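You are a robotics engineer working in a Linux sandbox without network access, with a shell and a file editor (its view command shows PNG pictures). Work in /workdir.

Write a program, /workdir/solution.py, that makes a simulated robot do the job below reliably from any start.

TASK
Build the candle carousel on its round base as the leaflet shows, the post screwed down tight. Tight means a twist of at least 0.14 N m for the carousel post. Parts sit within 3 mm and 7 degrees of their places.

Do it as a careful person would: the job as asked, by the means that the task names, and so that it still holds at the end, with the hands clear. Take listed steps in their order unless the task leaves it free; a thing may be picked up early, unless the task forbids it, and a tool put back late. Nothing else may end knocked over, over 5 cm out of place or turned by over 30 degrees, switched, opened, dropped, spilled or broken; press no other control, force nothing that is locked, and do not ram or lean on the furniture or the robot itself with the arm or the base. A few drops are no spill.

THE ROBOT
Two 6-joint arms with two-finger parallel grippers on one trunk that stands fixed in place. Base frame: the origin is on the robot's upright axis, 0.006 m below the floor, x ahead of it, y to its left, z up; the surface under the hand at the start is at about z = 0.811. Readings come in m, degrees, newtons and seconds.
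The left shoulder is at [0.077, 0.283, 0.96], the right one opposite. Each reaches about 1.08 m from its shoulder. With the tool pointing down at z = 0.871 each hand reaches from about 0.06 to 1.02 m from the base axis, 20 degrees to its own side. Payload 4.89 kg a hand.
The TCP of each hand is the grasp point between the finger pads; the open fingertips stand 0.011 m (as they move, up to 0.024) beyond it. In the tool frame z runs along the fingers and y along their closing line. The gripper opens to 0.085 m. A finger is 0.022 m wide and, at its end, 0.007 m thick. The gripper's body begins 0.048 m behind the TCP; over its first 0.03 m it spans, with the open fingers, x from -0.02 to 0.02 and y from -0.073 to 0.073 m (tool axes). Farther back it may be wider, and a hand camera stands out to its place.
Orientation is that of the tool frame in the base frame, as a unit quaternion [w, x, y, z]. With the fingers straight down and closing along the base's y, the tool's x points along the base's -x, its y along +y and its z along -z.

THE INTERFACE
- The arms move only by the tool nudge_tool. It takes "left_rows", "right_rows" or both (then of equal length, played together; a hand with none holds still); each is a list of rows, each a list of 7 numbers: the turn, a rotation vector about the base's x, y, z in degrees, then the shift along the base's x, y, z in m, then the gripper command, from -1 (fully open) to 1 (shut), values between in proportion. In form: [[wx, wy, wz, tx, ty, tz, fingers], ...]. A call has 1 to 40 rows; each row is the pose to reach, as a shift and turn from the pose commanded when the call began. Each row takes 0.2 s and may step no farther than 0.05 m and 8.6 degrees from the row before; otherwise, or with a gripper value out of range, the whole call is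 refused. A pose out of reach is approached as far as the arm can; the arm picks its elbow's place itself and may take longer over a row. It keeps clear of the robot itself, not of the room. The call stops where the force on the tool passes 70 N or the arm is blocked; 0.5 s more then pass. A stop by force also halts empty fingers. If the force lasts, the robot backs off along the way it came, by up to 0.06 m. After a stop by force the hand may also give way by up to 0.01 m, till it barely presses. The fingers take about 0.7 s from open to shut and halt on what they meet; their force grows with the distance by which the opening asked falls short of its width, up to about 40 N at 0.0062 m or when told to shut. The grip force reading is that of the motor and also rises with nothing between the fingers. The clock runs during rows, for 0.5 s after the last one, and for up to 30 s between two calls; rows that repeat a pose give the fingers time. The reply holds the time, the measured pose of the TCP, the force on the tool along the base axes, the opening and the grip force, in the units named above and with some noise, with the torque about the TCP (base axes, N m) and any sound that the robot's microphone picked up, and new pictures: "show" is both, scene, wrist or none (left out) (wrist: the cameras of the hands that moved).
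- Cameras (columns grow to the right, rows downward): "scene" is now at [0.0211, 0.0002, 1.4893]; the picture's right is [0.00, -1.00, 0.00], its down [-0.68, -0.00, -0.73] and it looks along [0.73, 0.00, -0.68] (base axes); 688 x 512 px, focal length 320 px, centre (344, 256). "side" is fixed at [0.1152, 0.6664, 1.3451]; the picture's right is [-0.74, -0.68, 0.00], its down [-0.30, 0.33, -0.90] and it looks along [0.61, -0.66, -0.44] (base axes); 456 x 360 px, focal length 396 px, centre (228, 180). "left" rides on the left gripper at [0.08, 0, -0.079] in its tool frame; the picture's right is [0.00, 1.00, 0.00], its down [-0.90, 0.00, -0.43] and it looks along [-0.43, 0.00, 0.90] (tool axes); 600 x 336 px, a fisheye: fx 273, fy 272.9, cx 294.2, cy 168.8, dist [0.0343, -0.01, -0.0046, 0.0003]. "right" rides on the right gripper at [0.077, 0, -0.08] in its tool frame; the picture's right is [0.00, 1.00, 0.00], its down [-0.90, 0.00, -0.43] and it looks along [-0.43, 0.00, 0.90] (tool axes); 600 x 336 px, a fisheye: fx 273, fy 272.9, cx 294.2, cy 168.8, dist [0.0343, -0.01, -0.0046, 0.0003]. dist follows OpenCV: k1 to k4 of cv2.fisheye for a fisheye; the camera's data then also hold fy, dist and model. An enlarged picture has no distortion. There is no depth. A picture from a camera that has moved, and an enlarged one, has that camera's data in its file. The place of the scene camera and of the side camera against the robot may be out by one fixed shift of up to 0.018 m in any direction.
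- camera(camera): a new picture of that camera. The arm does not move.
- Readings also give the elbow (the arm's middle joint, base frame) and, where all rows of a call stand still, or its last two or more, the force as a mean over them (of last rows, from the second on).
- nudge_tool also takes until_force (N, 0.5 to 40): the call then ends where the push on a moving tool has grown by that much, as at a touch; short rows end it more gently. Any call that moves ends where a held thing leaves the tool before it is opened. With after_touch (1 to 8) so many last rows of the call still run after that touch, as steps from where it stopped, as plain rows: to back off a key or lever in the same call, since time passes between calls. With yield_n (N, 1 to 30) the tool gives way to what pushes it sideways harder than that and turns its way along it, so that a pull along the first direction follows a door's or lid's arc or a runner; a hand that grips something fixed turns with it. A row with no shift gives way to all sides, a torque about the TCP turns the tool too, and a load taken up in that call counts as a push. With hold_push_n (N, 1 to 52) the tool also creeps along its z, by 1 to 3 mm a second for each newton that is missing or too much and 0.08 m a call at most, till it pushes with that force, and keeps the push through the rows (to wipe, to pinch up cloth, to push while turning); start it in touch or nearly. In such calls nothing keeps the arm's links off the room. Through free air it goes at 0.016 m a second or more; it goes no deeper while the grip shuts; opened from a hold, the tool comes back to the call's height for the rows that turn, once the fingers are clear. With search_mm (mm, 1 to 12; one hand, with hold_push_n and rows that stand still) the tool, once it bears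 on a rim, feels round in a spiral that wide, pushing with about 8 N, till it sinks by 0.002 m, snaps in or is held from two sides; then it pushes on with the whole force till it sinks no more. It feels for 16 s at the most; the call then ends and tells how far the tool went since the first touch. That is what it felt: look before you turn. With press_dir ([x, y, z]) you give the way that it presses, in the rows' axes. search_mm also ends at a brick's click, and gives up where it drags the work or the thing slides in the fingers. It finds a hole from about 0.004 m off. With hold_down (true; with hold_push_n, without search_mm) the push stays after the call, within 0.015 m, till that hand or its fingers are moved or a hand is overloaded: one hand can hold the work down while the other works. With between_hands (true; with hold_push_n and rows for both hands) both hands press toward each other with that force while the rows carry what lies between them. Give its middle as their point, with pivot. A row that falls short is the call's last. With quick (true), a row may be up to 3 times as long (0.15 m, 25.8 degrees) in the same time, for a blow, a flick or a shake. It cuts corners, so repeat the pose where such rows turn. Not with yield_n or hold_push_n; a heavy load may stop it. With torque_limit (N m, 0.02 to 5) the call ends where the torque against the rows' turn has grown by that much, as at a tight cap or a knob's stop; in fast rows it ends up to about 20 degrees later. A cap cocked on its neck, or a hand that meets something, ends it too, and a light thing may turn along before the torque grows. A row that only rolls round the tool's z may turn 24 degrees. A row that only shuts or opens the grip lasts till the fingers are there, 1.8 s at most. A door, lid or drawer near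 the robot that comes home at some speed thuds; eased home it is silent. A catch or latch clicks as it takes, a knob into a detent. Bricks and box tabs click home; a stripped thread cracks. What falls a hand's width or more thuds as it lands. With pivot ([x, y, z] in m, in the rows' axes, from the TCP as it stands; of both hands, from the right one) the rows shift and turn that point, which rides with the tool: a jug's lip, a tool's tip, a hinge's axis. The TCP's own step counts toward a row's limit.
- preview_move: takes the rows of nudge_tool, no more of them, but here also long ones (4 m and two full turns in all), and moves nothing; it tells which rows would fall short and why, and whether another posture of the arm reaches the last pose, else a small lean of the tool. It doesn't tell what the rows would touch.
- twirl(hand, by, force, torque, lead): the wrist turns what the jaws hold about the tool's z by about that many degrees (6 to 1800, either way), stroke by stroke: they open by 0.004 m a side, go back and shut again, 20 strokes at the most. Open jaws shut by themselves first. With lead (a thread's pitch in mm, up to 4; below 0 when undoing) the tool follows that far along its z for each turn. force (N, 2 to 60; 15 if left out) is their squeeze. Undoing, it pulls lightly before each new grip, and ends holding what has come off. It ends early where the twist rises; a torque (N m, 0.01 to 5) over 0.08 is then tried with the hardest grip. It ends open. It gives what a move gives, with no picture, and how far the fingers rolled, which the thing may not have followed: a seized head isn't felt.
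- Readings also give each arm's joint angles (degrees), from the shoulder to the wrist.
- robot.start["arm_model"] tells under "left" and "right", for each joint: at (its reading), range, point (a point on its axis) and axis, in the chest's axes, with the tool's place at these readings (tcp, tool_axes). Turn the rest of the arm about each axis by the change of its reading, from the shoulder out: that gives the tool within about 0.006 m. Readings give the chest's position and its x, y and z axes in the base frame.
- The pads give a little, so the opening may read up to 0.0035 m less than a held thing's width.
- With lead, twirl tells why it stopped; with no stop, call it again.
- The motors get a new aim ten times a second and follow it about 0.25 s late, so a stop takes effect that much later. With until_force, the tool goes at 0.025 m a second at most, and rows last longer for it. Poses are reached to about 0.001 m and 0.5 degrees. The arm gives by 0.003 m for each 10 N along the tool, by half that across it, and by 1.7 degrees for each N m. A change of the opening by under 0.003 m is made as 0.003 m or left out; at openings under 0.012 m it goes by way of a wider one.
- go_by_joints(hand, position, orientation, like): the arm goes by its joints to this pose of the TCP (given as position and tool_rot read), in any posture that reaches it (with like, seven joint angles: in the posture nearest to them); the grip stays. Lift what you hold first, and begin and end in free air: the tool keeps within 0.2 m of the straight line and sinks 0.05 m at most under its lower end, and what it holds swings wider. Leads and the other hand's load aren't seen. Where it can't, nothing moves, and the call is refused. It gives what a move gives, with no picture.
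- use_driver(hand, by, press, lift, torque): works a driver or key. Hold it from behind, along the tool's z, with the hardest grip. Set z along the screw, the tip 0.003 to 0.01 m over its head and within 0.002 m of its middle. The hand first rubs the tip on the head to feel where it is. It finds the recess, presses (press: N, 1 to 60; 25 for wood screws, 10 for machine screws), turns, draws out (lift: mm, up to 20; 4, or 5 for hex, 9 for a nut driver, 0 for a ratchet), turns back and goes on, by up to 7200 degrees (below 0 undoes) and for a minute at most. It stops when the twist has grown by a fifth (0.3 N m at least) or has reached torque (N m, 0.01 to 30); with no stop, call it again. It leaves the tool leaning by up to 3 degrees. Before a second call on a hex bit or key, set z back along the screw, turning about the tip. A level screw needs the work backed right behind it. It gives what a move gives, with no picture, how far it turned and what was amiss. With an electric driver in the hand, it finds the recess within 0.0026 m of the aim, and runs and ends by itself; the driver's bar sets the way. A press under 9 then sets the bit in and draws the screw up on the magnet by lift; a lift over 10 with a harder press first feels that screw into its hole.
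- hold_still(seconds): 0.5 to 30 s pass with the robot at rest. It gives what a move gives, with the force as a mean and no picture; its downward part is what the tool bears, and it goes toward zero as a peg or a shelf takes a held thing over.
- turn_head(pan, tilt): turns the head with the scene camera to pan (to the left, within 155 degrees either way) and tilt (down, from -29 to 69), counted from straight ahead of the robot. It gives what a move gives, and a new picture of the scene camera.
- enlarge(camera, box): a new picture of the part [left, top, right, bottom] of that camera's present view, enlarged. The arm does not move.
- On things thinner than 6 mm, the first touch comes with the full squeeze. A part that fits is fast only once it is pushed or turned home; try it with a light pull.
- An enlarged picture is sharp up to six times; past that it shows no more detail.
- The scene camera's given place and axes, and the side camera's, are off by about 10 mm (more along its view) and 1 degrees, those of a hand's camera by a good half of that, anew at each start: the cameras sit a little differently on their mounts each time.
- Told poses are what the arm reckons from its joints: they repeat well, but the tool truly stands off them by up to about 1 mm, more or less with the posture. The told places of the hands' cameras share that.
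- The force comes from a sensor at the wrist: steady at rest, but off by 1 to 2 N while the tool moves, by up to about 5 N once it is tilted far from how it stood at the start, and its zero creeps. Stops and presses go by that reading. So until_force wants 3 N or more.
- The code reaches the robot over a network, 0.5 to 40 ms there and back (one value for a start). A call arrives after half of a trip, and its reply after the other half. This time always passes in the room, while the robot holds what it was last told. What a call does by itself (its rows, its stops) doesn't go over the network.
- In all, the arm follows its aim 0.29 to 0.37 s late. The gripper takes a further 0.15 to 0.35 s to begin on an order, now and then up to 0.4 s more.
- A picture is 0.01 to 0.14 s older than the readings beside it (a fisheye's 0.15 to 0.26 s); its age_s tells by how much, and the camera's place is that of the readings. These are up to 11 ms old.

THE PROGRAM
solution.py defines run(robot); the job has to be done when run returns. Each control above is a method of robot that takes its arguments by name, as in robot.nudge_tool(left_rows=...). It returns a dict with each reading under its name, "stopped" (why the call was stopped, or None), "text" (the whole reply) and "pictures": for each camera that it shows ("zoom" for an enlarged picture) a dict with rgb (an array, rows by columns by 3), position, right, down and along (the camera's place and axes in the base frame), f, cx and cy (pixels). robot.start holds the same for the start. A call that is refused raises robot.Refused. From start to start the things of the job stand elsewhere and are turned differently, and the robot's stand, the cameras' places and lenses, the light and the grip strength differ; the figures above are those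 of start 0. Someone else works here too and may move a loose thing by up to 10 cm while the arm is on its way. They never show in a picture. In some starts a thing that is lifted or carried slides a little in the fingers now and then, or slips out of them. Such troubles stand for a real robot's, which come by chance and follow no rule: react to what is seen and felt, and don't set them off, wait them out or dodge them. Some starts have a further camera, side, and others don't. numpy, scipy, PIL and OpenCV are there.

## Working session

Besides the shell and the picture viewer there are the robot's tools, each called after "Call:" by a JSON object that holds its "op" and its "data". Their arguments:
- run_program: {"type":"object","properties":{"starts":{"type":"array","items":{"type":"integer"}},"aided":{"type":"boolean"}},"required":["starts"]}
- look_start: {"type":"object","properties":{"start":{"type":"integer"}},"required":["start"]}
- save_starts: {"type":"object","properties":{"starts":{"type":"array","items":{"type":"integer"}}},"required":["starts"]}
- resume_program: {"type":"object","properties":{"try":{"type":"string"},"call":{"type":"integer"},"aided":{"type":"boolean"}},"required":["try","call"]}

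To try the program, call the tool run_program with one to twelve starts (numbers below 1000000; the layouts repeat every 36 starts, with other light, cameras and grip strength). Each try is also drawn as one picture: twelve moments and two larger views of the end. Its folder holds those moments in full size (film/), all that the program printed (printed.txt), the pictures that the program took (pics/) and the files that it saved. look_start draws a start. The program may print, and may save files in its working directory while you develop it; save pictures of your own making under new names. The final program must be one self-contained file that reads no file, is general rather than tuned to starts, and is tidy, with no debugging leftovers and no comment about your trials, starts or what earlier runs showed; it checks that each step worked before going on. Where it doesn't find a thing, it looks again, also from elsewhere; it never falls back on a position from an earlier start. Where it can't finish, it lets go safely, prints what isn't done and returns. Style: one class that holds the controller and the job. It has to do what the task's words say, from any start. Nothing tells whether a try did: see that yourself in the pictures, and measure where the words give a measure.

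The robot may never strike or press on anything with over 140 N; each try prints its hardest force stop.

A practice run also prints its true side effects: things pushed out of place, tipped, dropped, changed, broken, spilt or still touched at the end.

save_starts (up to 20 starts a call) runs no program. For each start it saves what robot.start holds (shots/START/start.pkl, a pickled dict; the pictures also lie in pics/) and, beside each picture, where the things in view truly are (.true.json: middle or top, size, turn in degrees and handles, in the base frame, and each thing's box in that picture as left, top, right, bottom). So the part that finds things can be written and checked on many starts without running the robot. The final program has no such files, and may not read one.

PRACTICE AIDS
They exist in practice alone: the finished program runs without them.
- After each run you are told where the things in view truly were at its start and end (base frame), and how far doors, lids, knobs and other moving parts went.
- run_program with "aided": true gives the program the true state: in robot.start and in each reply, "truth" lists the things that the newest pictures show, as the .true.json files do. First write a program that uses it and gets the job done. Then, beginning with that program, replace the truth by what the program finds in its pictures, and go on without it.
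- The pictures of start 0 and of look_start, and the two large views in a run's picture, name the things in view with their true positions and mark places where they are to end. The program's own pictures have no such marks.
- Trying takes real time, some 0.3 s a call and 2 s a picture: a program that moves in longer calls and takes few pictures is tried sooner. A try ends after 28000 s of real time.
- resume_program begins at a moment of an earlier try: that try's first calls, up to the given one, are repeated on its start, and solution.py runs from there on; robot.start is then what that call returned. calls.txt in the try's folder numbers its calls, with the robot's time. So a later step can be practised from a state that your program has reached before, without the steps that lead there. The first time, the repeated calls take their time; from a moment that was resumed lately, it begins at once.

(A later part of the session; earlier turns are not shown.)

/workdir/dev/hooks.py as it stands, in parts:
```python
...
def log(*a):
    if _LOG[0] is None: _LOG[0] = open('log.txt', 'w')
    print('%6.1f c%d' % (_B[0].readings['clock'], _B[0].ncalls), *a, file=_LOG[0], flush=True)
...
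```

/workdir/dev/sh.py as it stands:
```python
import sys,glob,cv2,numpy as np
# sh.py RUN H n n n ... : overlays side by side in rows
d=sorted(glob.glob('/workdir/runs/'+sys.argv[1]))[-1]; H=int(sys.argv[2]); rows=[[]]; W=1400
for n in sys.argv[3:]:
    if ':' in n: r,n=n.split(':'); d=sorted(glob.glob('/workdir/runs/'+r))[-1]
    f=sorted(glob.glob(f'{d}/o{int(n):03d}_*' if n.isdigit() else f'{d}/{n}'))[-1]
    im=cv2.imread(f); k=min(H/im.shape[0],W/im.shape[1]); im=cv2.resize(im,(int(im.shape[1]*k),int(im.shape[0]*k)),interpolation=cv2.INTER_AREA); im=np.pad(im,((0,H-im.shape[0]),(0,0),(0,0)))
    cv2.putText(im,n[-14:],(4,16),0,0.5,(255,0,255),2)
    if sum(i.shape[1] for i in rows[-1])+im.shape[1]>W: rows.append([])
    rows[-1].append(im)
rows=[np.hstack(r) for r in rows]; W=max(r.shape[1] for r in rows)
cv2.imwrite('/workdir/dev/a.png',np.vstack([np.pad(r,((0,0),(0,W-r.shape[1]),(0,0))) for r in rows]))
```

```bash
cd /workdir; cat > dev/seg.sh <<'E'
#!/bin/bash
# seg.sh RUN fromcall tocall [exclude-regex] [width]
awk -v a=$2 -v b=$3 '{c=substr($2,2)+0; if(c>=a&&c<=b)print}' /workdir/runs/$1/log.txt | grep -v -E "${4:-STOCK|route}" | sed -E 's/^ *[0-9.]+ //; s/ cpu [0-9.]+//; s/inhand change/ih/; s/share /s/; s/col /c/; s/0\./\./g' | tr -s ' ' | sed 's/\[ /[/g' | cut -c1-${5:-130}
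E
chmod +x dev/seg.sh; sed -i 's/; s\/0\\\.\/\\\.\/g//' dev/seg.sh; grep -h -E "TWIST|END" runs/019*/log.txt | cut -c1-120 | tr -s ' '; grep -E "STEP|TROUBLE|PLAN|!" runs/019_start50/log.txt | tail -22 | cut -c8-200 | tr -s ' '
```

```text
 270.3 c131 TWIST [0.03 0.04 0.01 0.11 0.08 0.07 0.04 0.06 0.11 0.17] (323.0, -88.0) [-0.3, 2.0, 17.7]
 287.1 c142 TWIST [0.12 0.3 0.26 0.45] (307.0, -88.0) [-0.2, 2.4, 17.7]
 305.0 c153 TWIST [0.13 0.25 0.3 0.32] (307.0, -88.0) [-0.3, 2.4, 17.9]
 962.1 c536 END real 989 cpu 104 ['base', 'post', 'platform', 'tree', 'tree', 'tree', 'sleeve', 'candle', 'candle', 'can
 264.6 c130 TWIST [0.07 0.01 0.12 0.03 0.02 0.08 0.1 0.14 0.17 0.26] (324.0, -85.0) [-3.1, -2.3, 6.5]
 279.7 c140 TWIST [0.3 0.29 0.47] (317.0, -86.0) [-3.0, -2.3, 6.4]
 292.3 c148 TWIST [0.34] (317.0, -86.0) [-1.7, -3.3, 6.6]
 623.1 c333 END real 584 cpu 62 ['base', 'post', 'platform', 'tree', 'tree']
 271.6 c137 TWIST [ 0.02 -0.05 0.06 0.04 0.08 0.1 0. 0.01 -0.02 0.15] (29.0, -83.0) [-4.4, 1.4, 17.8]
 297.6 c154 TWIST [-0.01 -0. -0.05 0. -0.05 0.02 -0.04 0.08 0.17 0.15] (332.0, -83.0) [-4.3, 0.6, 17.6]
 323.9 c171 TWIST [0.08 0.29 0.21 0.25 0.19 0.12 0.13 0.12 0.19 0.21] (326.0, -83.0) [-4.4, 1.4, 19.1]
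 349.8 c188 TWIST [0.11 0.06 0.28 0.21 0.16 0.1 0.12 0.06 0.07 0.13] (326.0, -83.0) [-4.5, 0.8, 19.3]
 888.8 c516 END real 942 cpu 86 ['base', 'post', 'platform', 'tree', 'tree', 'tree', 'sleeve', 'candle', 'candle', 'cand
 275.8 c145 TWIST [ 0.02 0.06 0.04 0.06 0.05 0.02 0.05 0.01 0.04 -0. ] (77.0, -139.0) [-3.0, 3.2, 17.7]
 303.0 c162 TWIST [ 0.01 0.03 -0. 0.03 0.09 0.14 0.23 0.21 0.25 0.27] (30.0, -140.0) [-0.1, 2.8, 17.1]
 329.7 c179 TWIST [0.22 0.31 0.28 0.23 0.17 0.15 0.1 0.22 0.23 0.23] (25.0, -140.0) [0.8, 1.2, 17.1]
 619.3 c347 END real 755 cpu 69 ['base', 'post', 'platform', 'tree', 'tree']
c111 ! nudge_tool stopped in row 1 (right hand): the force on the tool passed its limit at 70 N (the readings are from after the stop); the commanded pose is now the measured one []
c150 STEP 4 fit platform 1 of 1
c150 PLAN platform right cost 1.73 take [ 630. -337. 839.] lean 38@-169 cam@-169 cpu 0.4
c186 STEP 5 fit tree 1 of 3
c186 PLAN tree left cost 1.17 take [661. 227. 842.] lean 32@-115 cam@-91 cpu 2.0
c220 STEP 6 fit tree 2 of 3
c220 PLAN tree left cost 1.08 take [627. 269. 836.] lean 30@-174 cam@-175 cpu 1.0
c251 STEP 7 fit tree 3 of 3
c251 PLAN tree left cost 21.29 take [753. 158. 839.] lean 15@-115 cam@144 cpu 0.3
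c260 TROUBLE Trouble: the tree cannot be seated as it is held.
c271 STEP 7 fit tree 3 of 3
c271 PLAN tree left cost 20.56 take [699. 147. 839.] lean 21@36 cam@173 cpu 0.3
c278 TROUBLE Trouble: the tree cannot be seated as it is held.
c289 STEP 7 fit tree 3 of 3
c289 PLAN tree left cost 21.54 take [702. 141. 835.] lean 10@11 cam@-169 cpu 0.3
c296 TROUBLE Trouble: the tree cannot be seated as it is held.
c307 STEP 7 fit tree 3 of 3
c307 PLAN tree left cost 20.65 take [694. 150. 835.] lean 2@-33 cam@147 cpu 0.4
c314 TROUBLE Trouble: the tree cannot be seated as it is held.
c325 STEP 7 fit tree 3 of 3
c325 PLAN tree left cost 20.70 take [699. 155. 837.] lean 2@-62 cam@118 cpu 0.5
c332 TROUBLE Trouble: the tree cannot be seated as it is held.
```

```bash
cd /workdir && dev/seg.sh 019_start50 98 116 STOCK; dev/seg.sh 019_start50 251 296 'STOCK|route|base|STEP'; sed -n 105,112p runs/019_start50/calls.txt | tr '\n' ';'
```

```text
c98 fit o058 base [601. 6. 805.6] t[-0. 0.] y4 s0.81 c0.67
c98 STEP 3 tighten the post
c99 route right [608. -105. 930.] lean 28@-86 cam@-86 legs 1 room 38
c101 fit o059 base [601.2 6.2 805.3] t[-0. 0.1] y4 s0.75 c0.93
c106 route left [622. 62. 920.] lean 40@70 cam@70 legs 2 room 26
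c108 fit o060 base [601.1 6. 803.5] t[0.1 -0. ] y4 s0.49 c0.52
c110 fit o061 base [601.3 5.6 802.8] t[0.1 0.7] y4 s0.49 c0.52
c111 ! nudge_tool stopped in row 1 (right hand): the force on the tool passed its limit at 70 N (the readings are from after the s
c251 fit o089 platform [600.7 5.3 859.4] t[0.1 0. ] y48 s0.82 c0.73
c251 fit o090 tree [620.9 28.3 864.9] t[0.2 -0.2] y-119 s0.88 c0.66
c251 fit o091 tree [621.1 28.7 865.2] t[0.1 -0.2] y-119 s0.89 c0.67 | platform [600.6 5.1 859.3] t[0.1 0.1] y48 share 0.82 col 0.6
c251 COMPARE tree FREE off [0.2 0.5 -0.1] t[-0.2 -0.1] y-167 ih [0.2 -0.2 0.1] t[0.4 -0. ] y0
c251 PLAN tree left cost 21.29 take [753. 158. 839.] lean 15@-115 cam@144
c255 fit o092 tree [745.8 170.5 822.6] t[54.3 -32.8] y152 s0.89 c0.62
c259 clasp left w 26.9 of 26.8 29.2 [-0.9, 0.4, 0.5]
c260 TROUBLE Trouble: the tree cannot be seated as it is held.
c270 fit o094 tree [571.1 12.6 865.2] t[0.2 0.1] y48 s0.07 c0.13
c271 fit o095 tree [680.8 145.5 830.1] t[62.9 -8.4] y166 s0.60 c0.79 det 0.40
c271 PLAN tree left cost 20.56 take [699. 147. 839.] lean 21@36 cam@173
c273 fit o096 tree [678.6 151.4 822.4] t[67.9 -18.2] y167 s0.91 c0.76
c277 clasp left w 26.9 of 26.8 28.2 [-0.1, 1.2, 3.8]
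c278 TROUBLE Trouble: the tree cannot be seated as it is held.
c288 fit o098 tree [570.8 12.3 865.5] t[0.2 0.3] y48 s0.09 c0.13
c289 fit o099 tree [685.5 137.8 823.7] t[67.1 10.8] y-169 s0.49 c0.61 det 0.36
c289 PLAN tree left cost 21.54 take [702. 141. 835.] lean 10@11 cam@-169
c291 fit o100 tree [677.8 135.8 821.8] t[73.1 11.4] y-169 s0.90 c0.85
c295 clasp left w 25.9 of 26.8 28.8 [-0.4, 0.7, 0.5]
c296 TROUBLE Trouble: the tree cannot be seated as it is held.
105 223.0 s nudge_tool;106 225.4 s nudge_tool;107 230.3 s nudge_tool;108 230.3 s enlarge;109 230.6 s enlarge;110 231.6 s enlarge;111 232.5 s nudge_tool;112 236.4 s nudge_tool;
```

```bash
cd /workdir && dev/seg.sh 019_start55 212 400 'STOCK|route|base|STEP|platform|COMPARE|LOWER' | grep -v -E "tree \[(5[0-9][0-9]|60[0-9])" | head -48
```

```text
c218 PLAN tree left cost 1.28 take [782. 334. 836.] lean 30@-177 cam@-178
c222 fit o079 tree [794.1 336.6 801.3] t[0.7 -0.2] y0 s0.62 c0.50
c222 fit o080 tree [784.7 334.1 809.8] t[-5.4 0.2] y-0 s0.21 c0.92
c226 clasp left w 26.4 of 26.8 21.0 [0.0, 0.3, 0.5]
c254 PLAN tree left cost 1.40 take [784. 336. 834.] lean 30@176 cam@176
c257 fit o093 tree [800.3 334.8 805.8] t[-0.6 11.5] y0 s0.09 c0.06
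c257 fit o094 tree [779.4 354.8 815.3] t[-3. 1.6] y1 s0.05 c0.10
c257 fit o095 tree [833.5 352.4 783.9] t[-33.7 -6.8] y-8 s0.10 c0.09
c257 TROUBLE Trouble: the tree is not where it was.
c265 fit o099 tree [729.8 222.9 804.1] t[2. -2.2] y0 s0.57 c0.94 det 0.52
c265 fit o100 tree [725.8 222. 806. ] t[6.5 -1.6] y-0 s0.86 c0.95 det 0.52
c266 fit o101 tree [732.5 222. 805.3] t[0.1 -0. ] y0 s0.00 c0.50 det 0.31
c266 fit o102 tree [724.7 221.7 807.1] t[6.5 -1.8] y-0 s0.69 c0.50 det 0.31
c266 PLAN tree left cost 1.15 take [718. 224. 838.] lean 38@165 cam@165
c268 fit o103 tree [728. 222.5 804. ] t[6.3 -1.2] y-0 s0.83 c0.50
c272 clasp left w 26.4 of 26.8 22.0 [-0.6, 0.4, 0.3]
c296 PLAN tree left cost 0.74 take [722. 223. 838.] lean 23@166 cam@166
c299 fit o113 tree [736.6 224.6 802.1] t[3.9 -0.7] y0 s0.05 c0.08
c299 fit o114 tree [723.3 243.5 813.6] t[20.4 0.2] y-1 s0.04 c0.08
c299 fit o115 tree [706.1 218.3 838.4] t[-26.9 -8.8] y-5 s0.05 c0.09
c299 TROUBLE Trouble: the tree is not where it was.
c306 fit o118 tree [643.8 359.5 818.2] t[36.6 -50.6] y129 s0.88 c0.79 det 0.36
c306 PLAN tree left cost 20.75 take [653. 348. 832.] lean 3@-52 cam@128
c309 fit o119 tree [640.6 358.7 820.4] t[36.7 -50.4] y129 s0.93 c0.61
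c313 clasp left w 26.4 of 26.8 21.7 [0.0, 0.2, 0.5]
c314 TROUBLE Trouble: the tree cannot be seated as it is held.
c325 fit o122 tree [728.8 164.6 822.1] t[70.3 -3.3] y175 s0.55 c0.57 det 0.35
c325 PLAN tree left cost 20.40 take [745. 164. 834.] lean 9@-3 cam@177
c327 fit o123 tree [721. 166.9 820.1] t[75.4 -7. ] y176 s0.93 c0.75
c331 clasp left w 26.8 of 26.8 21.1 [-0.2, -0.2, 0.3]
c332 TROUBLE Trouble: the tree cannot be seated as it is held.
c343 fit o126 tree [736.1 168. 803. ] t[-0.4 -0.2] y-0 s0.18 c0.27 det 0.15
c343 fit o127 tree [730.9 166.7 809.8] t[-21.3 -11.7] y-1 s0.44 c0.74 det 0.15
c343 PLAN tree left cost 0.37 take [721. 167. 840.] lean 21@126 cam@68
c346 fit o128 tree [738.5 176. 807.1] t[-24.3 -15. ] y-1 s0.13 c0.09
c346 fit o129 tree [738.3 167.7 791. ] t[-8. 15.] y-2 s0.37 c0.08
c346 fit o130 tree [768. 152.1 797.3] t[-42.5 25.2] y4 s0.24 c0.53
c346 TROUBLE Trouble: the tree is not where it was.
```

```bash
cd /workdir; python dev/sh.py '019_start50' 330 59 60 61 film/*$(ls runs/019_start50/film | sed -n 5p); ls runs/019_start50/film | tr '\n' ' '; dev/seg.sh 019_start50 111 150 'STOCK|route' 150; ls runs/019_start50/pics | grep -E "^1(0|1)" | tr '\n' ' '; for s in 49 52 55; do grep -A8 "STEP 3" runs/019_start$s/log.txt | grep -E "fit|route" | cut -c8-110 | tr -s ' '; done
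```

```text
00_0s.png 01_26s.png 02_57s.png 03_87s.png 04_113s.png 05_205s.png 06_273s.png 07_344s.png 08_440s.png 09_524s.png 10_590s.png 11_623s.png c111 ! nudge_tool stopped in row 1 (right hand): the force on the tool passed its limit at 70 N (the readings are from after the stop); the commanded 
c118 clasp left w 27.5 of 27.8 28.3 [1.3, 2.0, -1.0]
c130 TWIST [0.07 0.01 0.12 0.03 0.02 0.08 0.1 0.14 0.17 0.26] (324.0, -85.0) [-3.1, -2.3, 6.5]
c135 clasp left w 27.5 of 27.8 28.9 [0.7, 1.8, -0.1]
c140 TWIST [0.3 0.29 0.47] (317.0, -86.0) [-3.0, -2.3, 6.4]
c145 clasp left w 27.5 of 27.8 28.9 [0.4, 1.2, -0.6]
c148 TWIST [0.34] (317.0, -86.0) [-1.7, -3.3, 6.6]
c150 STEP 4 fit platform 1 of 1
c150 PLAN platform right cost 1.73 take [630. -337. 839.] lean 38@-169 cam@-169
103_zoom.json 103_zoom.png 104_zoom.json 104_zoom.png 107_zoom.json 107_zoom.png 118_zoom.json 118_zoom.png c98 route right [ 400. -450. 1200.] lean 0@-90 cam@180 legs 1 room 38 cpu 0.1
c100 route left [545. 268. 936.] lean 28@92 cam@92 legs 2 room 35 cpu 0.1
c102 fit o058 base [548.7 157.1 811.7] t[-0.1 -0. ] y2 share 0.76 col 0.69
c107 route right [522. 104. 926.] lean 40@-116 cam@-116 legs 1 room 38 cpu 0.1
c109 fit o059 base [549.6 157. 810.1] t[-0. 0.4] y2 share 0.51 col 0.56
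c111 fit o060 base [549.5 157. 810. ] t[-0. 0.5] y2 share 0.52 col 0.57
c104 route right [ 400. -450. 1200.] lean 0@-90 cam@180 legs 1 room 38 cpu 0.1
c106 route left [722. 225. 936.] lean 28@98 cam@98 legs 2 room 34 cpu 0.1
c108 fit o062 base [736.2 115.1 811.2] t[-0. 0.] y8 share 0.77 col 0.53
c113 route right [692. 75. 926.] lean 40@-138 cam@-138 legs 1 room 38 cpu 0.1
c115 fit o063 base [736. 115.1 809.8] t[0.2 0.2] y7 share 0.50 col 0.76
c117 fit o064 base [735.9 115.2 809.5] t[-0. 0.1] y7 share 0.50 col 0.73
c112 route right [ 400. -450. 1200.] lean 0@-90 cam@180 legs 1 room 38 cpu 0.1
c114 route left [623. 207. 936.] lean 14@104 cam@101 legs 2 room 29 cpu 0.1
c116 fit o066 base [582.2 142.7 803.6] t[-0.6 -1.1] y41 share 0.85 col 0.88
c121 route right [535. 102. 917.] lean 41@-140 cam@-141 legs 1 room 38 cpu 0.1
c123 fit o067 base [582.2 142.8 803.4] t[-0. -0.1] y41 share 0.56 col 0.52
c125 fit o068 base [582. 142.9 803.4] t[ 0. -0.1] y41 share 0.56 col 0.49
```

View /workdir/dev/a.png

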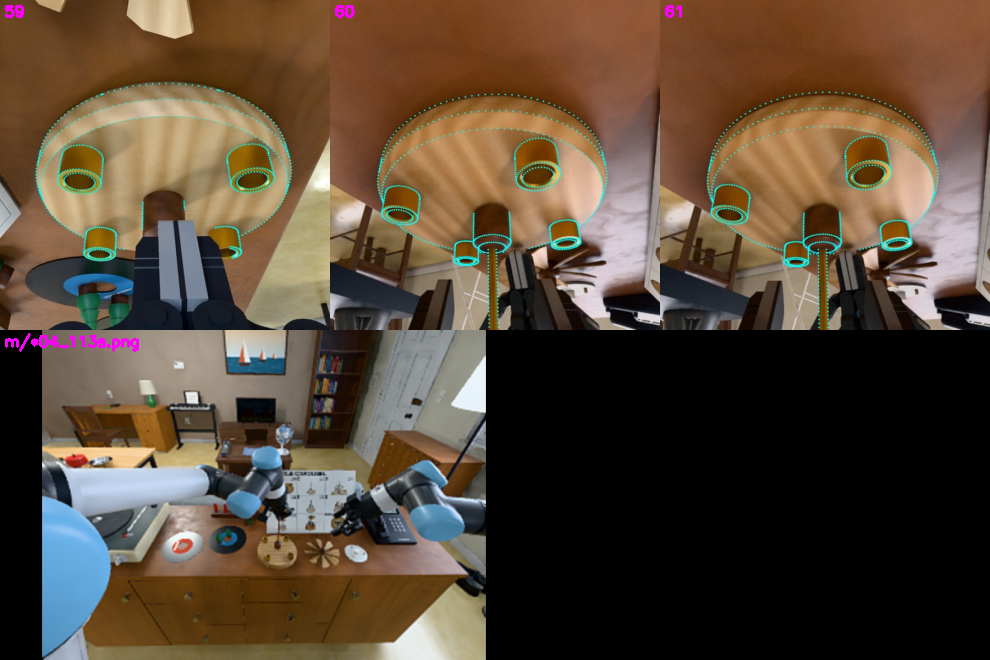

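```bash
cd /workdir && wc -l src/*.py && cat src/a_geom.py
```

```text
  417 src/a_geom.py
  229 src/b_vision.py
  847 src/c_job.py
 1493 total
"""Builds the candle carousel in the leaflet's order: post, platform, trees, sleeve, candles, fan wheel.

Things are found and measured by fitting their outlines to enlarged pictures; the cameras are first calibrated
on the carousel's base. Grips and paths are chosen against a model of the arms and of all that was seen. Each part
is lined up over its place by eye, lowered by touch, and looked at again once the hand has left it.

Poses are 4 x 4 matrices in the base frame. Lengths are in metres, except in the shape tables (millimetres).
"""
import functools
import itertools

import cv2
import numpy as np
from scipy.optimize import least_squares
from scipy.spatial.transform import Rotation

MM = 0.001
DEG = np.pi / 180
UP = np.array([0.0, 0.0, 1.0])
HANDS = ('left', 'right')
OTHER = {'left': 'right', 'right': 'left'}
SIDE = {'left': 1, 'right': -1}
FULL_OPENING = 0.085


class Record:
    """Named values."""

    def __init__(self, **values):
        vars(self).update(values)


# ---------------------------------------------------------------------------------------------------- geometry

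def length(vector):
    return float(np.linalg.norm(vector))


def unit(vectors):
    return vectors / (np.linalg.norm(vectors, axis=-1, keepdims=True) + 1e-12)


def wrap(angle, period=2 * np.pi):
    return (angle + period / 2) % period - period / 2


def bearing(vector):
    return np.arctan2(vector[1], vector[0])


def heading(angle):
    return np.array([np.cos(angle), np.sin(angle), 0.0])


def angle_between(a, b):
    return float(np.arccos(np.clip(a @ b, -1, 1)))


def frame(position=(0, 0, 0), turn=(0, 0, 0)):
    pose = np.eye(4)
    pose[:3, :3] = cv2.Rodrigues(np.array(turn, float))[0]
    pose[:3, 3] = position
    return pose


def frame_of_axes(position, axes):
    return frame(position, Rotation.from_matrix(np.transpose(axes)).as_rotvec())


def turn_of(pose):
    return Rotation.from_matrix(pose[:3, :3]).as_rotvec()


def inverse(pose):
    return np.linalg.inv(pose)


def apply(pose, points):
    return np.asarray(points) @ pose[:3, :3].T + pose[:3, 3]


def spin(angle):
    return frame(turn=angle * UP)


def rise(height):
    return frame(height * UP)


def swing(source, target):
    """The shortest turn from one direction to another, as a rotation vector."""
    return unit(np.cross(source, target)) * angle_between(source, target)


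def tool_frame(azimuth, lean):
    """A tool pointing down with its camera toward the azimuth, and its back leaning that way by the angle."""
    return spin(azimuth) @ frame(turn=(0, lean, 0)) @ frame(turn=(np.pi, 0, 0))


def steps(reach, step):
    count = int(round(reach / step))
    return np.arange(-count, count + 1) * step


def lattice(*axes):
    return np.stack(np.meshgrid(*axes, indexing='ij'), -1).reshape(-1, len(axes))


def spread(span, spacing, least=1):
    """Fractions that mark the middles of equal pieces of the span."""
    count = max(least, int(round(span / spacing)))
    return (np.arange(count) + 0.5) / count


# ------------------------------------------------------------------------------------------------------ shapes

def circle(radius, z, count, phase=0.0):
    return np.array([radius * heading(phase + 2 * np.pi * k / count) + z * UP for k in range(count)])


def turned(profile, rims=(), at=(0, 0)):
    """A solid of revolution: its (radius, height) profile from the bottom up, and the circles that show on it."""
    return Record(profile=profile, rims=rims, at=np.array([at[0], at[1], 0.0]))


def make_shape(solids=(), boxes=(), lines=(), plates=(), paint=None, symmetry=0, grain=7, envelope=()):
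    """Tables for drawing and for clearance. Boxes are (low, high) corners, plates are flat polygons 2 mm thick,
    paint gives points that show each colour, and envelope is solids that only stand in for the plates' bulk."""
    cones, flanks, edges, skin = [], [], [], []
    for index, solid in enumerate([*solids, *envelope]):
        for (r0, z0), (r1, z1) in itertools.pairwise(solid.profile):
            slant = np.hypot(r1 - r0, z1 - z0)
            for t in np.linspace(0, 1, 2 + int(slant / grain)):
                radius = r0 + t * (r1 - r0)
                skin.extend(solid.at + circle(radius, z0 + t * (z1 - z0), 4 + int(5 * radius / grain)))
            if z1 > z0:
                slope = (r1 - r0) / (z1 - z0)
                cones.append([*solid.at[:2], r0, z0, z1, slope / MM])
                if index < len(solids):
                    flanks.extend([*solid.at[:2], r0 + t * (r1 - r0), z0 + t * (z1 - z0), slope / MM]
                                  for t in spread(slant, 1.5 if slant < 50 else 2.5))
        for radius, z in solid.rims:
            for point in circle(radius, z, int(2 * np.pi * radius / (1.5 if radius < 30 else 3.5))):
                edges.append([solid.at + point, unit(np.cross(UP, point)), np.zeros(3)])
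    for low, high in np.array(boxes, float):
        points = lattice(*(np.linspace(a, b, 2 + int((b - a) / grain)) for a, b in zip(low, high)))
        skin.extend(points[((points == low) | (points == high)).any(1)])
    strokes = [(a, b, np.zeros(3)) for a, b in np.array(lines, float)]
    for plate in plates:
        face = unit(np.cross(plate[1] - plate[0], plate[2] - plate[1]))
        strokes.extend((a, b, face) for a, b in itertools.pairwise(plate))
    for a, b, face in strokes:
        edges.extend([a + t * (b - a), unit(b - a), face] for t in spread(length(b - a), grain / 2))
    skin = np.array(skin) * MM
    return Record(cones=np.reshape(cones, (-1, 6)) * MM, own_cones=len(cones) - len(envelope),
                  flanks=np.reshape(flanks, (-1, 5)) * MM, edges=np.reshape(edges, (-1, 3, 3)) * MM,
                  boxes=np.reshape(boxes, (-1, 2, 3)) * MM, skin=skin, low=skin.min(0), high=skin.max(0),
                  middle=(skin.min(0) + skin.max(0)) / 2 * (UP if solids else 1), symmetry=symmetry,
                  paint={colour: np.array(points, float) * MM for colour, points in (paint or {}).items()})


def on_axis(*heights):
    return [(0, 0, z) for z in heights]


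def fan_blade(angle):
    across = np.cos(27.8 * DEG) * heading(angle + np.pi / 2) + np.sin(27.8 * DEG) * UP
    corners = [(18, -3.3), (70, -16), (75, -8), (75, 8), (70, 16), (18, 3.3)]
    return np.array([radius * heading(angle) + width * across + 10 * UP for radius, width in corners])


CUPS = circle(67, 24, 4, np.pi / 4)
PEGS = circle(31, 6, 3)
RACKED, RACK_FLOOR = ('candle', 'sleeve'), 6 * MM
LEAFLET_FACE = [(0, -210, 2), (0, 210, 2), (150, 210, 265), (150, -210, 265), (0, -210, 2)]

SHAPES = {
    'base': make_shape(
        [turned([(82, 0), (84.8, 3.8), (84.8, 16), (80.8, 24), (0, 24)], [(84.8, 3.8), (84.8, 16), (80.8, 24)]),
         turned([(2.8, 24), (2.8, 33)]),
         *(turned([(11.65, 24), (11.65, 40.5)], [(11.65, 24), (11.65, 40.5), (8.35, 40.5)], at) for at in CUPS)],
        paint={'pine': [*circle(30, 24, 4), *circle(68, 24, 4)]}, symmetry=4),
    'post': make_shape(
        [turned([(13.9, 0), (13.9, 26), (10, 30), (2.97, 30), (2.97, 183.8), (1.8, 185)],
                [(13.9, 0), (13.9, 26), (10, 30), (2.97, 183.8), (1.8, 185)])],
        paint={'walnut': on_axis(3, 8, 13), 'brass': on_axis(70, 100, 130, 160)}),
    'platform': make_shape(
        [turned([(45.9, 0), (45.9, 6), (9, 6), (9, 22)], [(45.9, 0), (45.9, 6), (9, 6), (9, 22), (3.35, 21.5)]),
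         *(turned([(2.9, 6), (2.9, 15), (1.9, 16)], [(2.9, 6), (2.9, 15)], at) for at in PEGS)],
        paint={'white': [*circle(36, 6, 3, np.pi / 3), *circle(22, 6, 3, np.pi / 3), (0, 0, 8)]}, symmetry=3),
    'tree': make_shape(
        [turned([(10.85, 0), (10.85, 13.2), (13.4, 13.2), (13.4, 21.2), (8.5, 31.1), (11.45, 31.1), (5.5, 44.1),
                 (8, 44.1), (1.2, 60)], [(10.85, 0), (13.4, 13.2), (11.45, 31.1), (8, 44.1), (1.2, 60)])],
        paint={'green': on_axis(20, 26, 33, 40, 47)}),
    'sleeve': make_shape(
        [turned([(8.45, 0), (8.45, 98)], [(8.45, 0), (8.45, 98), (3.45, 97.5)])],
        paint={'beech': on_axis(32, 45, 58, 71, 84)}),
    'candle': make_shape(
        [turned([(7.9, 0), (7.9, 70), (2.6, 76.3)], [(7.9, 0.5), (7.9, 70), (2.6, 76.3)])],
        paint={'red': on_axis(30, 40, 50, 60, 68)}),
    'fan wheel': make_shape(
        [turned([(13.85, 16), (13.85, 19.2), (8.9, 22), (8.9, 35.3), (3.8, 40)], [(13.85, 19.2), (8.9, 35.3)])],
        plates=[fan_blade(k * np.pi / 4) for k in range(8)],
        envelope=[turned([(size, 10 - size / 1.6), (size, 10 + size / 1.6)], at=at)
                  for radius, size in ((30, 6), (46, 10), (62, 14.5)) for at in circle(radius, 0, 8)],
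        paint={'pine': circle(58, 11, 8), 'walnut': on_axis(20, 26, 32)}, symmetry=8),
    'holder': make_shape(envelope=[turned([(23, 0), (23, 24), (12, 24)])]),
    'leaflet': make_shape(
        boxes=[((x, -210, 1.77 * x), (193, 210, 1.77 * (x + 10))) for x in range(0, 150, 10)],
        lines=list(itertools.pairwise(LEAFLET_FACE)), grain=20,
        paint={'white': [(x, y, 1.77 * x) for x in (15, 60, 100) for y in (-190, -55, 55, 190)]}),
    'record player': make_shape(
        boxes=[((-25, -5, 0), (330, 420, 90)), ((20, 25, 90), (330, 200, 135))], grain=20,
        lines=[((10, 0, 4), (300, 0, 4)), ((15, 12, 80), (300, 12, 80)), ((10, 15, 80), (10, 120, 80))],
        paint={'cream': [(x, 0, 45) for x in (30, 110, 190, 270)], 'slate': [(40, 26, 80), (130, 26, 80)]}),
    'phone': make_shape(
        boxes=[((-105, -100, 0), (105, 100, 75)), ((-35, -100, 75), (105, 100, 115))], grain=20,
        lines=[((-100, -85, 0), (-100, 85, 0)), ((-90, 95, 0), (90, 95, 0))],
        paint={'slate': [(-85, -70, 20), (-85, 0, 20), (-85, 70, 20), (0, 92, 20), (80, 92, 30), (70, 40, 70)]}),
}

# Each colour's middle and width in log(red / green), log(blue / green) and log(brightness).
COLOURS = {
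    'pine': ((0.18, -0.36, 5.25), (0.09, 0.17, 0.45)),
    'beech': ((0.24, -0.52, 5.0), (0.11, 0.25, 0.5)),
    'brass': ((0.38, -1.1, 4.7), (0.25, 0.75, 0.7)),
    'walnut': ((0.5, -0.5, 4.15), (0.25, 0.5, 0.45)),
    'green': ((-0.9, -0.38, 4.6), (0.45, 0.25, 0.8)),
    'red': ((1.6, -0.2, 5.0), (0.5, 0.5, 0.6)),
    'white': ((-0.03, 0.0, 5.3), (0.1, 0.13, 0.45)),
    'cream': ((0.02, -0.22, 5.1), (0.1, 0.16, 0.5)),
    'slate': ((-0.12, 0.1, 3.7), (0.3, 0.3, 0.8)),
}


def body(kind, pose):
    return Record(kind=kind, shape=SHAPES[kind], pose=pose)


def moved(thing, pose):
    return Record(**{**vars(thing), 'pose': pose})


def middle_of(thing):
    return apply(thing.pose, thing.shape.middle)


def tilt_of(thing):
    return angle_between(thing.pose[:3, 2], UP)


def displaced(thing, shift, turn):
    """The thing's pose after a shift in the room's axes and a turn about its middle in its own axes."""
    middle = frame(thing.shape.middle)
    return frame(shift) @ thing.pose @ middle @ frame(turn=turn) @ inverse(middle)


def holder_of(thing):
    """The piece of the candle block round a standing candle or sleeve, as a list."""
    racked = thing.kind in RACKED and tilt_of(thing) < 20 * DEG
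    return [body('holder', frame(thing.pose[:3, 3] - RACK_FLOOR * UP))] if racked else []


def skin_of(things):
    return np.vstack([np.zeros((0, 3)), *(apply(thing.pose, thing.shape.skin) for thing in things)])


def gap_to(thing, points, limit):
    """The distance from the thing to the nearest of the points, up to the limit; negative inside it."""
    shape = thing.shape
    local = (points - thing.pose[:3, 3]) @ thing.pose[:3, :3]
    for axis in range(3):
        local = local[(local[:, axis] > shape.low[axis] - limit) & (local[:, axis] < shape.high[axis] + limit)]
    if not len(local):
        return limit
    x, y, r0, z0, z1, slope = shape.cones.T[:, :, None]
    radius = r0 + slope * (np.clip(local[:, 2], z0, z1) - z0)
    past_cones = np.stack([np.hypot(local[:, 0] - x, local[:, 1] - y) - radius,
                           np.maximum(z0 - local[:, 2], local[:, 2] - z1)], -1)
    past_boxes = np.maximum(shape.boxes[:, :1] - local, local - shape.boxes[:, 1:])
    return min((np.linalg.norm(np.maximum(past, 0), axis=-1) + np.minimum(past.max(-1), 0)).min(initial=limit)
               for past in (past_cones, past_boxes))


def screened(shape, points, eye, margin):
    """Which points the shape, grown by the margin, hides from the eye. A margin below zero is for its own points."""
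    ray = 0.8 * (eye - points) + 1e-12  # ends short of the camera's own housing
    x, y, r0, z0, z1, slope = (shape.cones if margin > 0 else shape.cones[:shape.own_cones]).T[:, :, None]
    bottom, top = (z0 - margin / 3 - points[:, 2]) / ray[:, 2], (z1 + margin / 3 - points[:, 2]) / ray[:, 2]
    first, last = np.maximum(np.minimum(bottom, top), 0), np.minimum(np.maximum(bottom, top), 1)
    dx, dy = points[:, 0] - x, points[:, 1] - y
    radius, growth = r0 + margin + slope * (points[:, 2] - z0), slope * ray[:, 2]
    a = ray[:, 0] ** 2 + ray[:, 1] ** 2 - growth ** 2
    b = dx * ray[:, 0] + dy * ray[:, 1] - radius * growth
    t = np.stack([first, last, np.clip(-b / a, first, last)])
    in_cone = (last > first) & (a * t * t + 2 * b * t + dx * dx + dy * dy < radius ** 2).any(0)
    near, far = (shape.boxes[:, :1] - margin - points) / ray, (shape.boxes[:, 1:] + margin - points) / ray
    in_box = np.minimum(near, far).max(-1, initial=0) < np.maximum(near, far).min(-1, initial=1)
    return in_cone.any(0) | in_box.any(0)


def in_sight(points, eye, screens):
    seen = np.ones(len(points), bool)
    rays = unit(points - eye)
    for screen in screens:
        offset, size = middle_of(screen) - eye, length(screen.shape.high - screen.shape.middle) + 12 * MM
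        if (rays @ offset).max(initial=0) ** 2 < offset @ offset - size ** 2:
            continue
        local = inverse(screen.pose)
        margin = {'link': 12 * MM, 'gripper': 3 * MM, 'fingers': 1.5 * MM}.get(screen.kind, 0.5 * MM)
        seen &= ~screened(screen.shape, apply(local, points), apply(local, eye), margin)
    return seen


def outline(thing, eye, screens=()):
    """Points and tangents, in the thing's own frame, of the edges that the eye sees of it."""
    shape, local_eye = thing.shape, apply(inverse(thing.pose), eye)
    middle, along, face = shape.edges.transpose(1, 0, 2)
    ray = local_eye - middle
    facing = np.sign((face * ray).sum(1) * (np.cross(along, face) * ray).sum(1))
    points, tangents = [middle - facing[:, None] * face], [along]
    x, y, radius, z, slope = shape.flanks.T
    cosine = (radius + slope * (local_eye[2] - z)) / np.hypot(local_eye[0] - x, local_eye[1] - y)
    shows = np.abs(cosine) < 1
    for side in (-1, 1):
        angle = np.arctan2(local_eye[1] - y, local_eye[0] - x) + side * np.arccos(np.clip(cosine, -1, 1))
        points.append(np.c_[x + radius * np.cos(angle), y + radius * np.sin(angle), z][shows])
        tangents.append(np.c_[slope * np.cos(angle), slope * np.sin(angle), np.ones_like(z)][shows])
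    points, tangents = np.vstack(points), unit(np.vstack(tangents))
    seen = ~screened(shape, points, local_eye, -0.15 * MM) if len(shape.cones) else np.ones(len(points), bool)
    seen[seen] = in_sight(apply(thing.pose, points[seen]), eye, screens)
    return points[seen], tangents[seen]


# ---------------------------------------------------------------------------------------------------- the arms

UPPER_ARM, FOREARM, WRIST_OFFSET, WRIST_LINK, TOOL_LENGTH = 0.425, 0.392, 0.134, 0.1, 0.2422


def shoulder_of(hand):
    return np.array([0.06, 0.42 * SIDE[hand], 0.96])


def fingertip(opening):
    """How far the fingertips stand beyond the TCP at this opening."""
    return np.sqrt(0.057 ** 2 - (opening / 2 - 0.0054) ** 2) - 0.0326


@functools.cache
def gripper_shapes(opening_mm):
    """The fingers, and the rest of the gripper with its camera, in the tool frame."""
    pad, tip = opening_mm / 2, fingertip(opening_mm * MM) / MM

    def pair(half_width, inner, outer, back, front):
        return [((-half_width, inner, back), (half_width, outer, front)),
                ((-half_width, -outer, back), (half_width, -inner, front))]

    fingers = pair(11, pad, pad + 7.5, tip - 38, tip) + pair(7.5, pad, pad + 13.5, tip - 40, tip - 6)
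    links = (pair(13.5, pad, pad + 33, tip - 58, tip - 38) + pair(18, pad / 2 + 2, pad / 2 + 54, -50, tip - 56)
             + pair(20, 0, 42, -100, -48) + pair(14, 42, 64 + pad / 5, -96, -48))
    fittings = [((-55, -22, -122), (-28, 22, -83)), ((62, -15, -118), (101, 15, -79)), ((35, -7, -129), (75, 7, -101))]
    return (make_shape(boxes=fingers, grain=12),
            make_shape([turned([(39, -200), (39, -97)])], boxes=links + fittings, grain=20))


@functools.cache
def link_shape(span_mm, radius_mm):
    return make_shape([turned([(0, -55), (radius_mm, -55), (radius_mm, span_mm + 55), (0, span_mm + 55)])], grain=25)


def posture(hand, tool):
    """The arm's joints for a tool pose, elbow up and well within their ranges, or None."""
    shoulder, along = shoulder_of(hand), tool[:3, 2]
    wrist = tool[:3, 3] - TOOL_LENGTH * along
    radius = length((wrist - shoulder)[:2])
    if radius < 0.25:
        return None
    yaw = bearing(wrist - shoulder) + SIDE[hand] * np.arcsin(WRIST_OFFSET / radius)
    ahead, across = heading(yaw), heading(yaw + np.pi / 2)
    roll = np.arctan2(-tool[:3, 0] @ across, tool[:3, 1] @ across)
    knuckle = wrist - WRIST_LINK * unit((along @ ahead) * UP - along[2] * ahead)
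    out, height = (knuckle - shoulder) @ ahead, knuckle[2] - shoulder[2]
    span = np.hypot(out, height)
    if abs(along @ across) > 0.92 or abs(roll) > 168 * DEG or out < 0.12 or not 0.22 < span < 0.808:
        return None
    pitch = np.arctan2(height, out) + np.arccos((span ** 2 + UPPER_ARM ** 2 - FOREARM ** 2) / (2 * span * UPPER_ARM))
    elbow = shoulder + UPPER_ARM * (np.cos(pitch) * ahead + np.sin(pitch) * UP)
    inward = -SIDE[hand] * WRIST_OFFSET * across
    links = [(shoulder + inward, elbow + inward, 60), (elbow, knuckle - inward, 48),
             (knuckle - inward, knuckle, 43), (knuckle, wrist, 43), (wrist, wrist + 0.01 * along, 43)]
    return Record(yaw=yaw, roll=roll, span=span, links=links)


def arm_bodies(joints, tool, opening):
    fingers, gripper = gripper_shapes(round(opening / MM))
    things = [Record(kind='fingers', shape=fingers, pose=tool), Record(kind='gripper', shape=gripper, pose=tool)]
    for a, b, radius in joints.links if joints else ():
        things.append(Record(kind='link', shape=link_shape(round(length(b - a) / MM), radius),
                             pose=frame(a, swing(UP, unit(b - a)))))
    return things


def between(hand, start, goal, step, turn_step):
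    """Tool poses along the straight line to the goal, turning the way round that the last joint allows."""
    def coordinates(tool):
        tilt = swing(UP, -tool[:3, 2])
        azimuth = bearing(frame(turn=-tilt)[:3, :3] @ tool[:3, 0])
        joints = posture(hand, tool)
        near = np.pi + (joints.yaw + joints.roll if joints else bearing(tool[:3, 3] - shoulder_of(hand)))
        return np.r_[tool[:3, 3], tilt, near + wrap(azimuth - near)]

    first, change = coordinates(start), coordinates(goal) - coordinates(start)
    count = int(np.ceil(max(length(change[:3]) / step, length(change[3:]) / turn_step, 1e-3)))
    path = first + np.linspace(0, 1, count + 1)[1:, None] * change
    return [frame(point[:3], point[3:6]) @ tool_frame(point[6], 0) for point in path]
```

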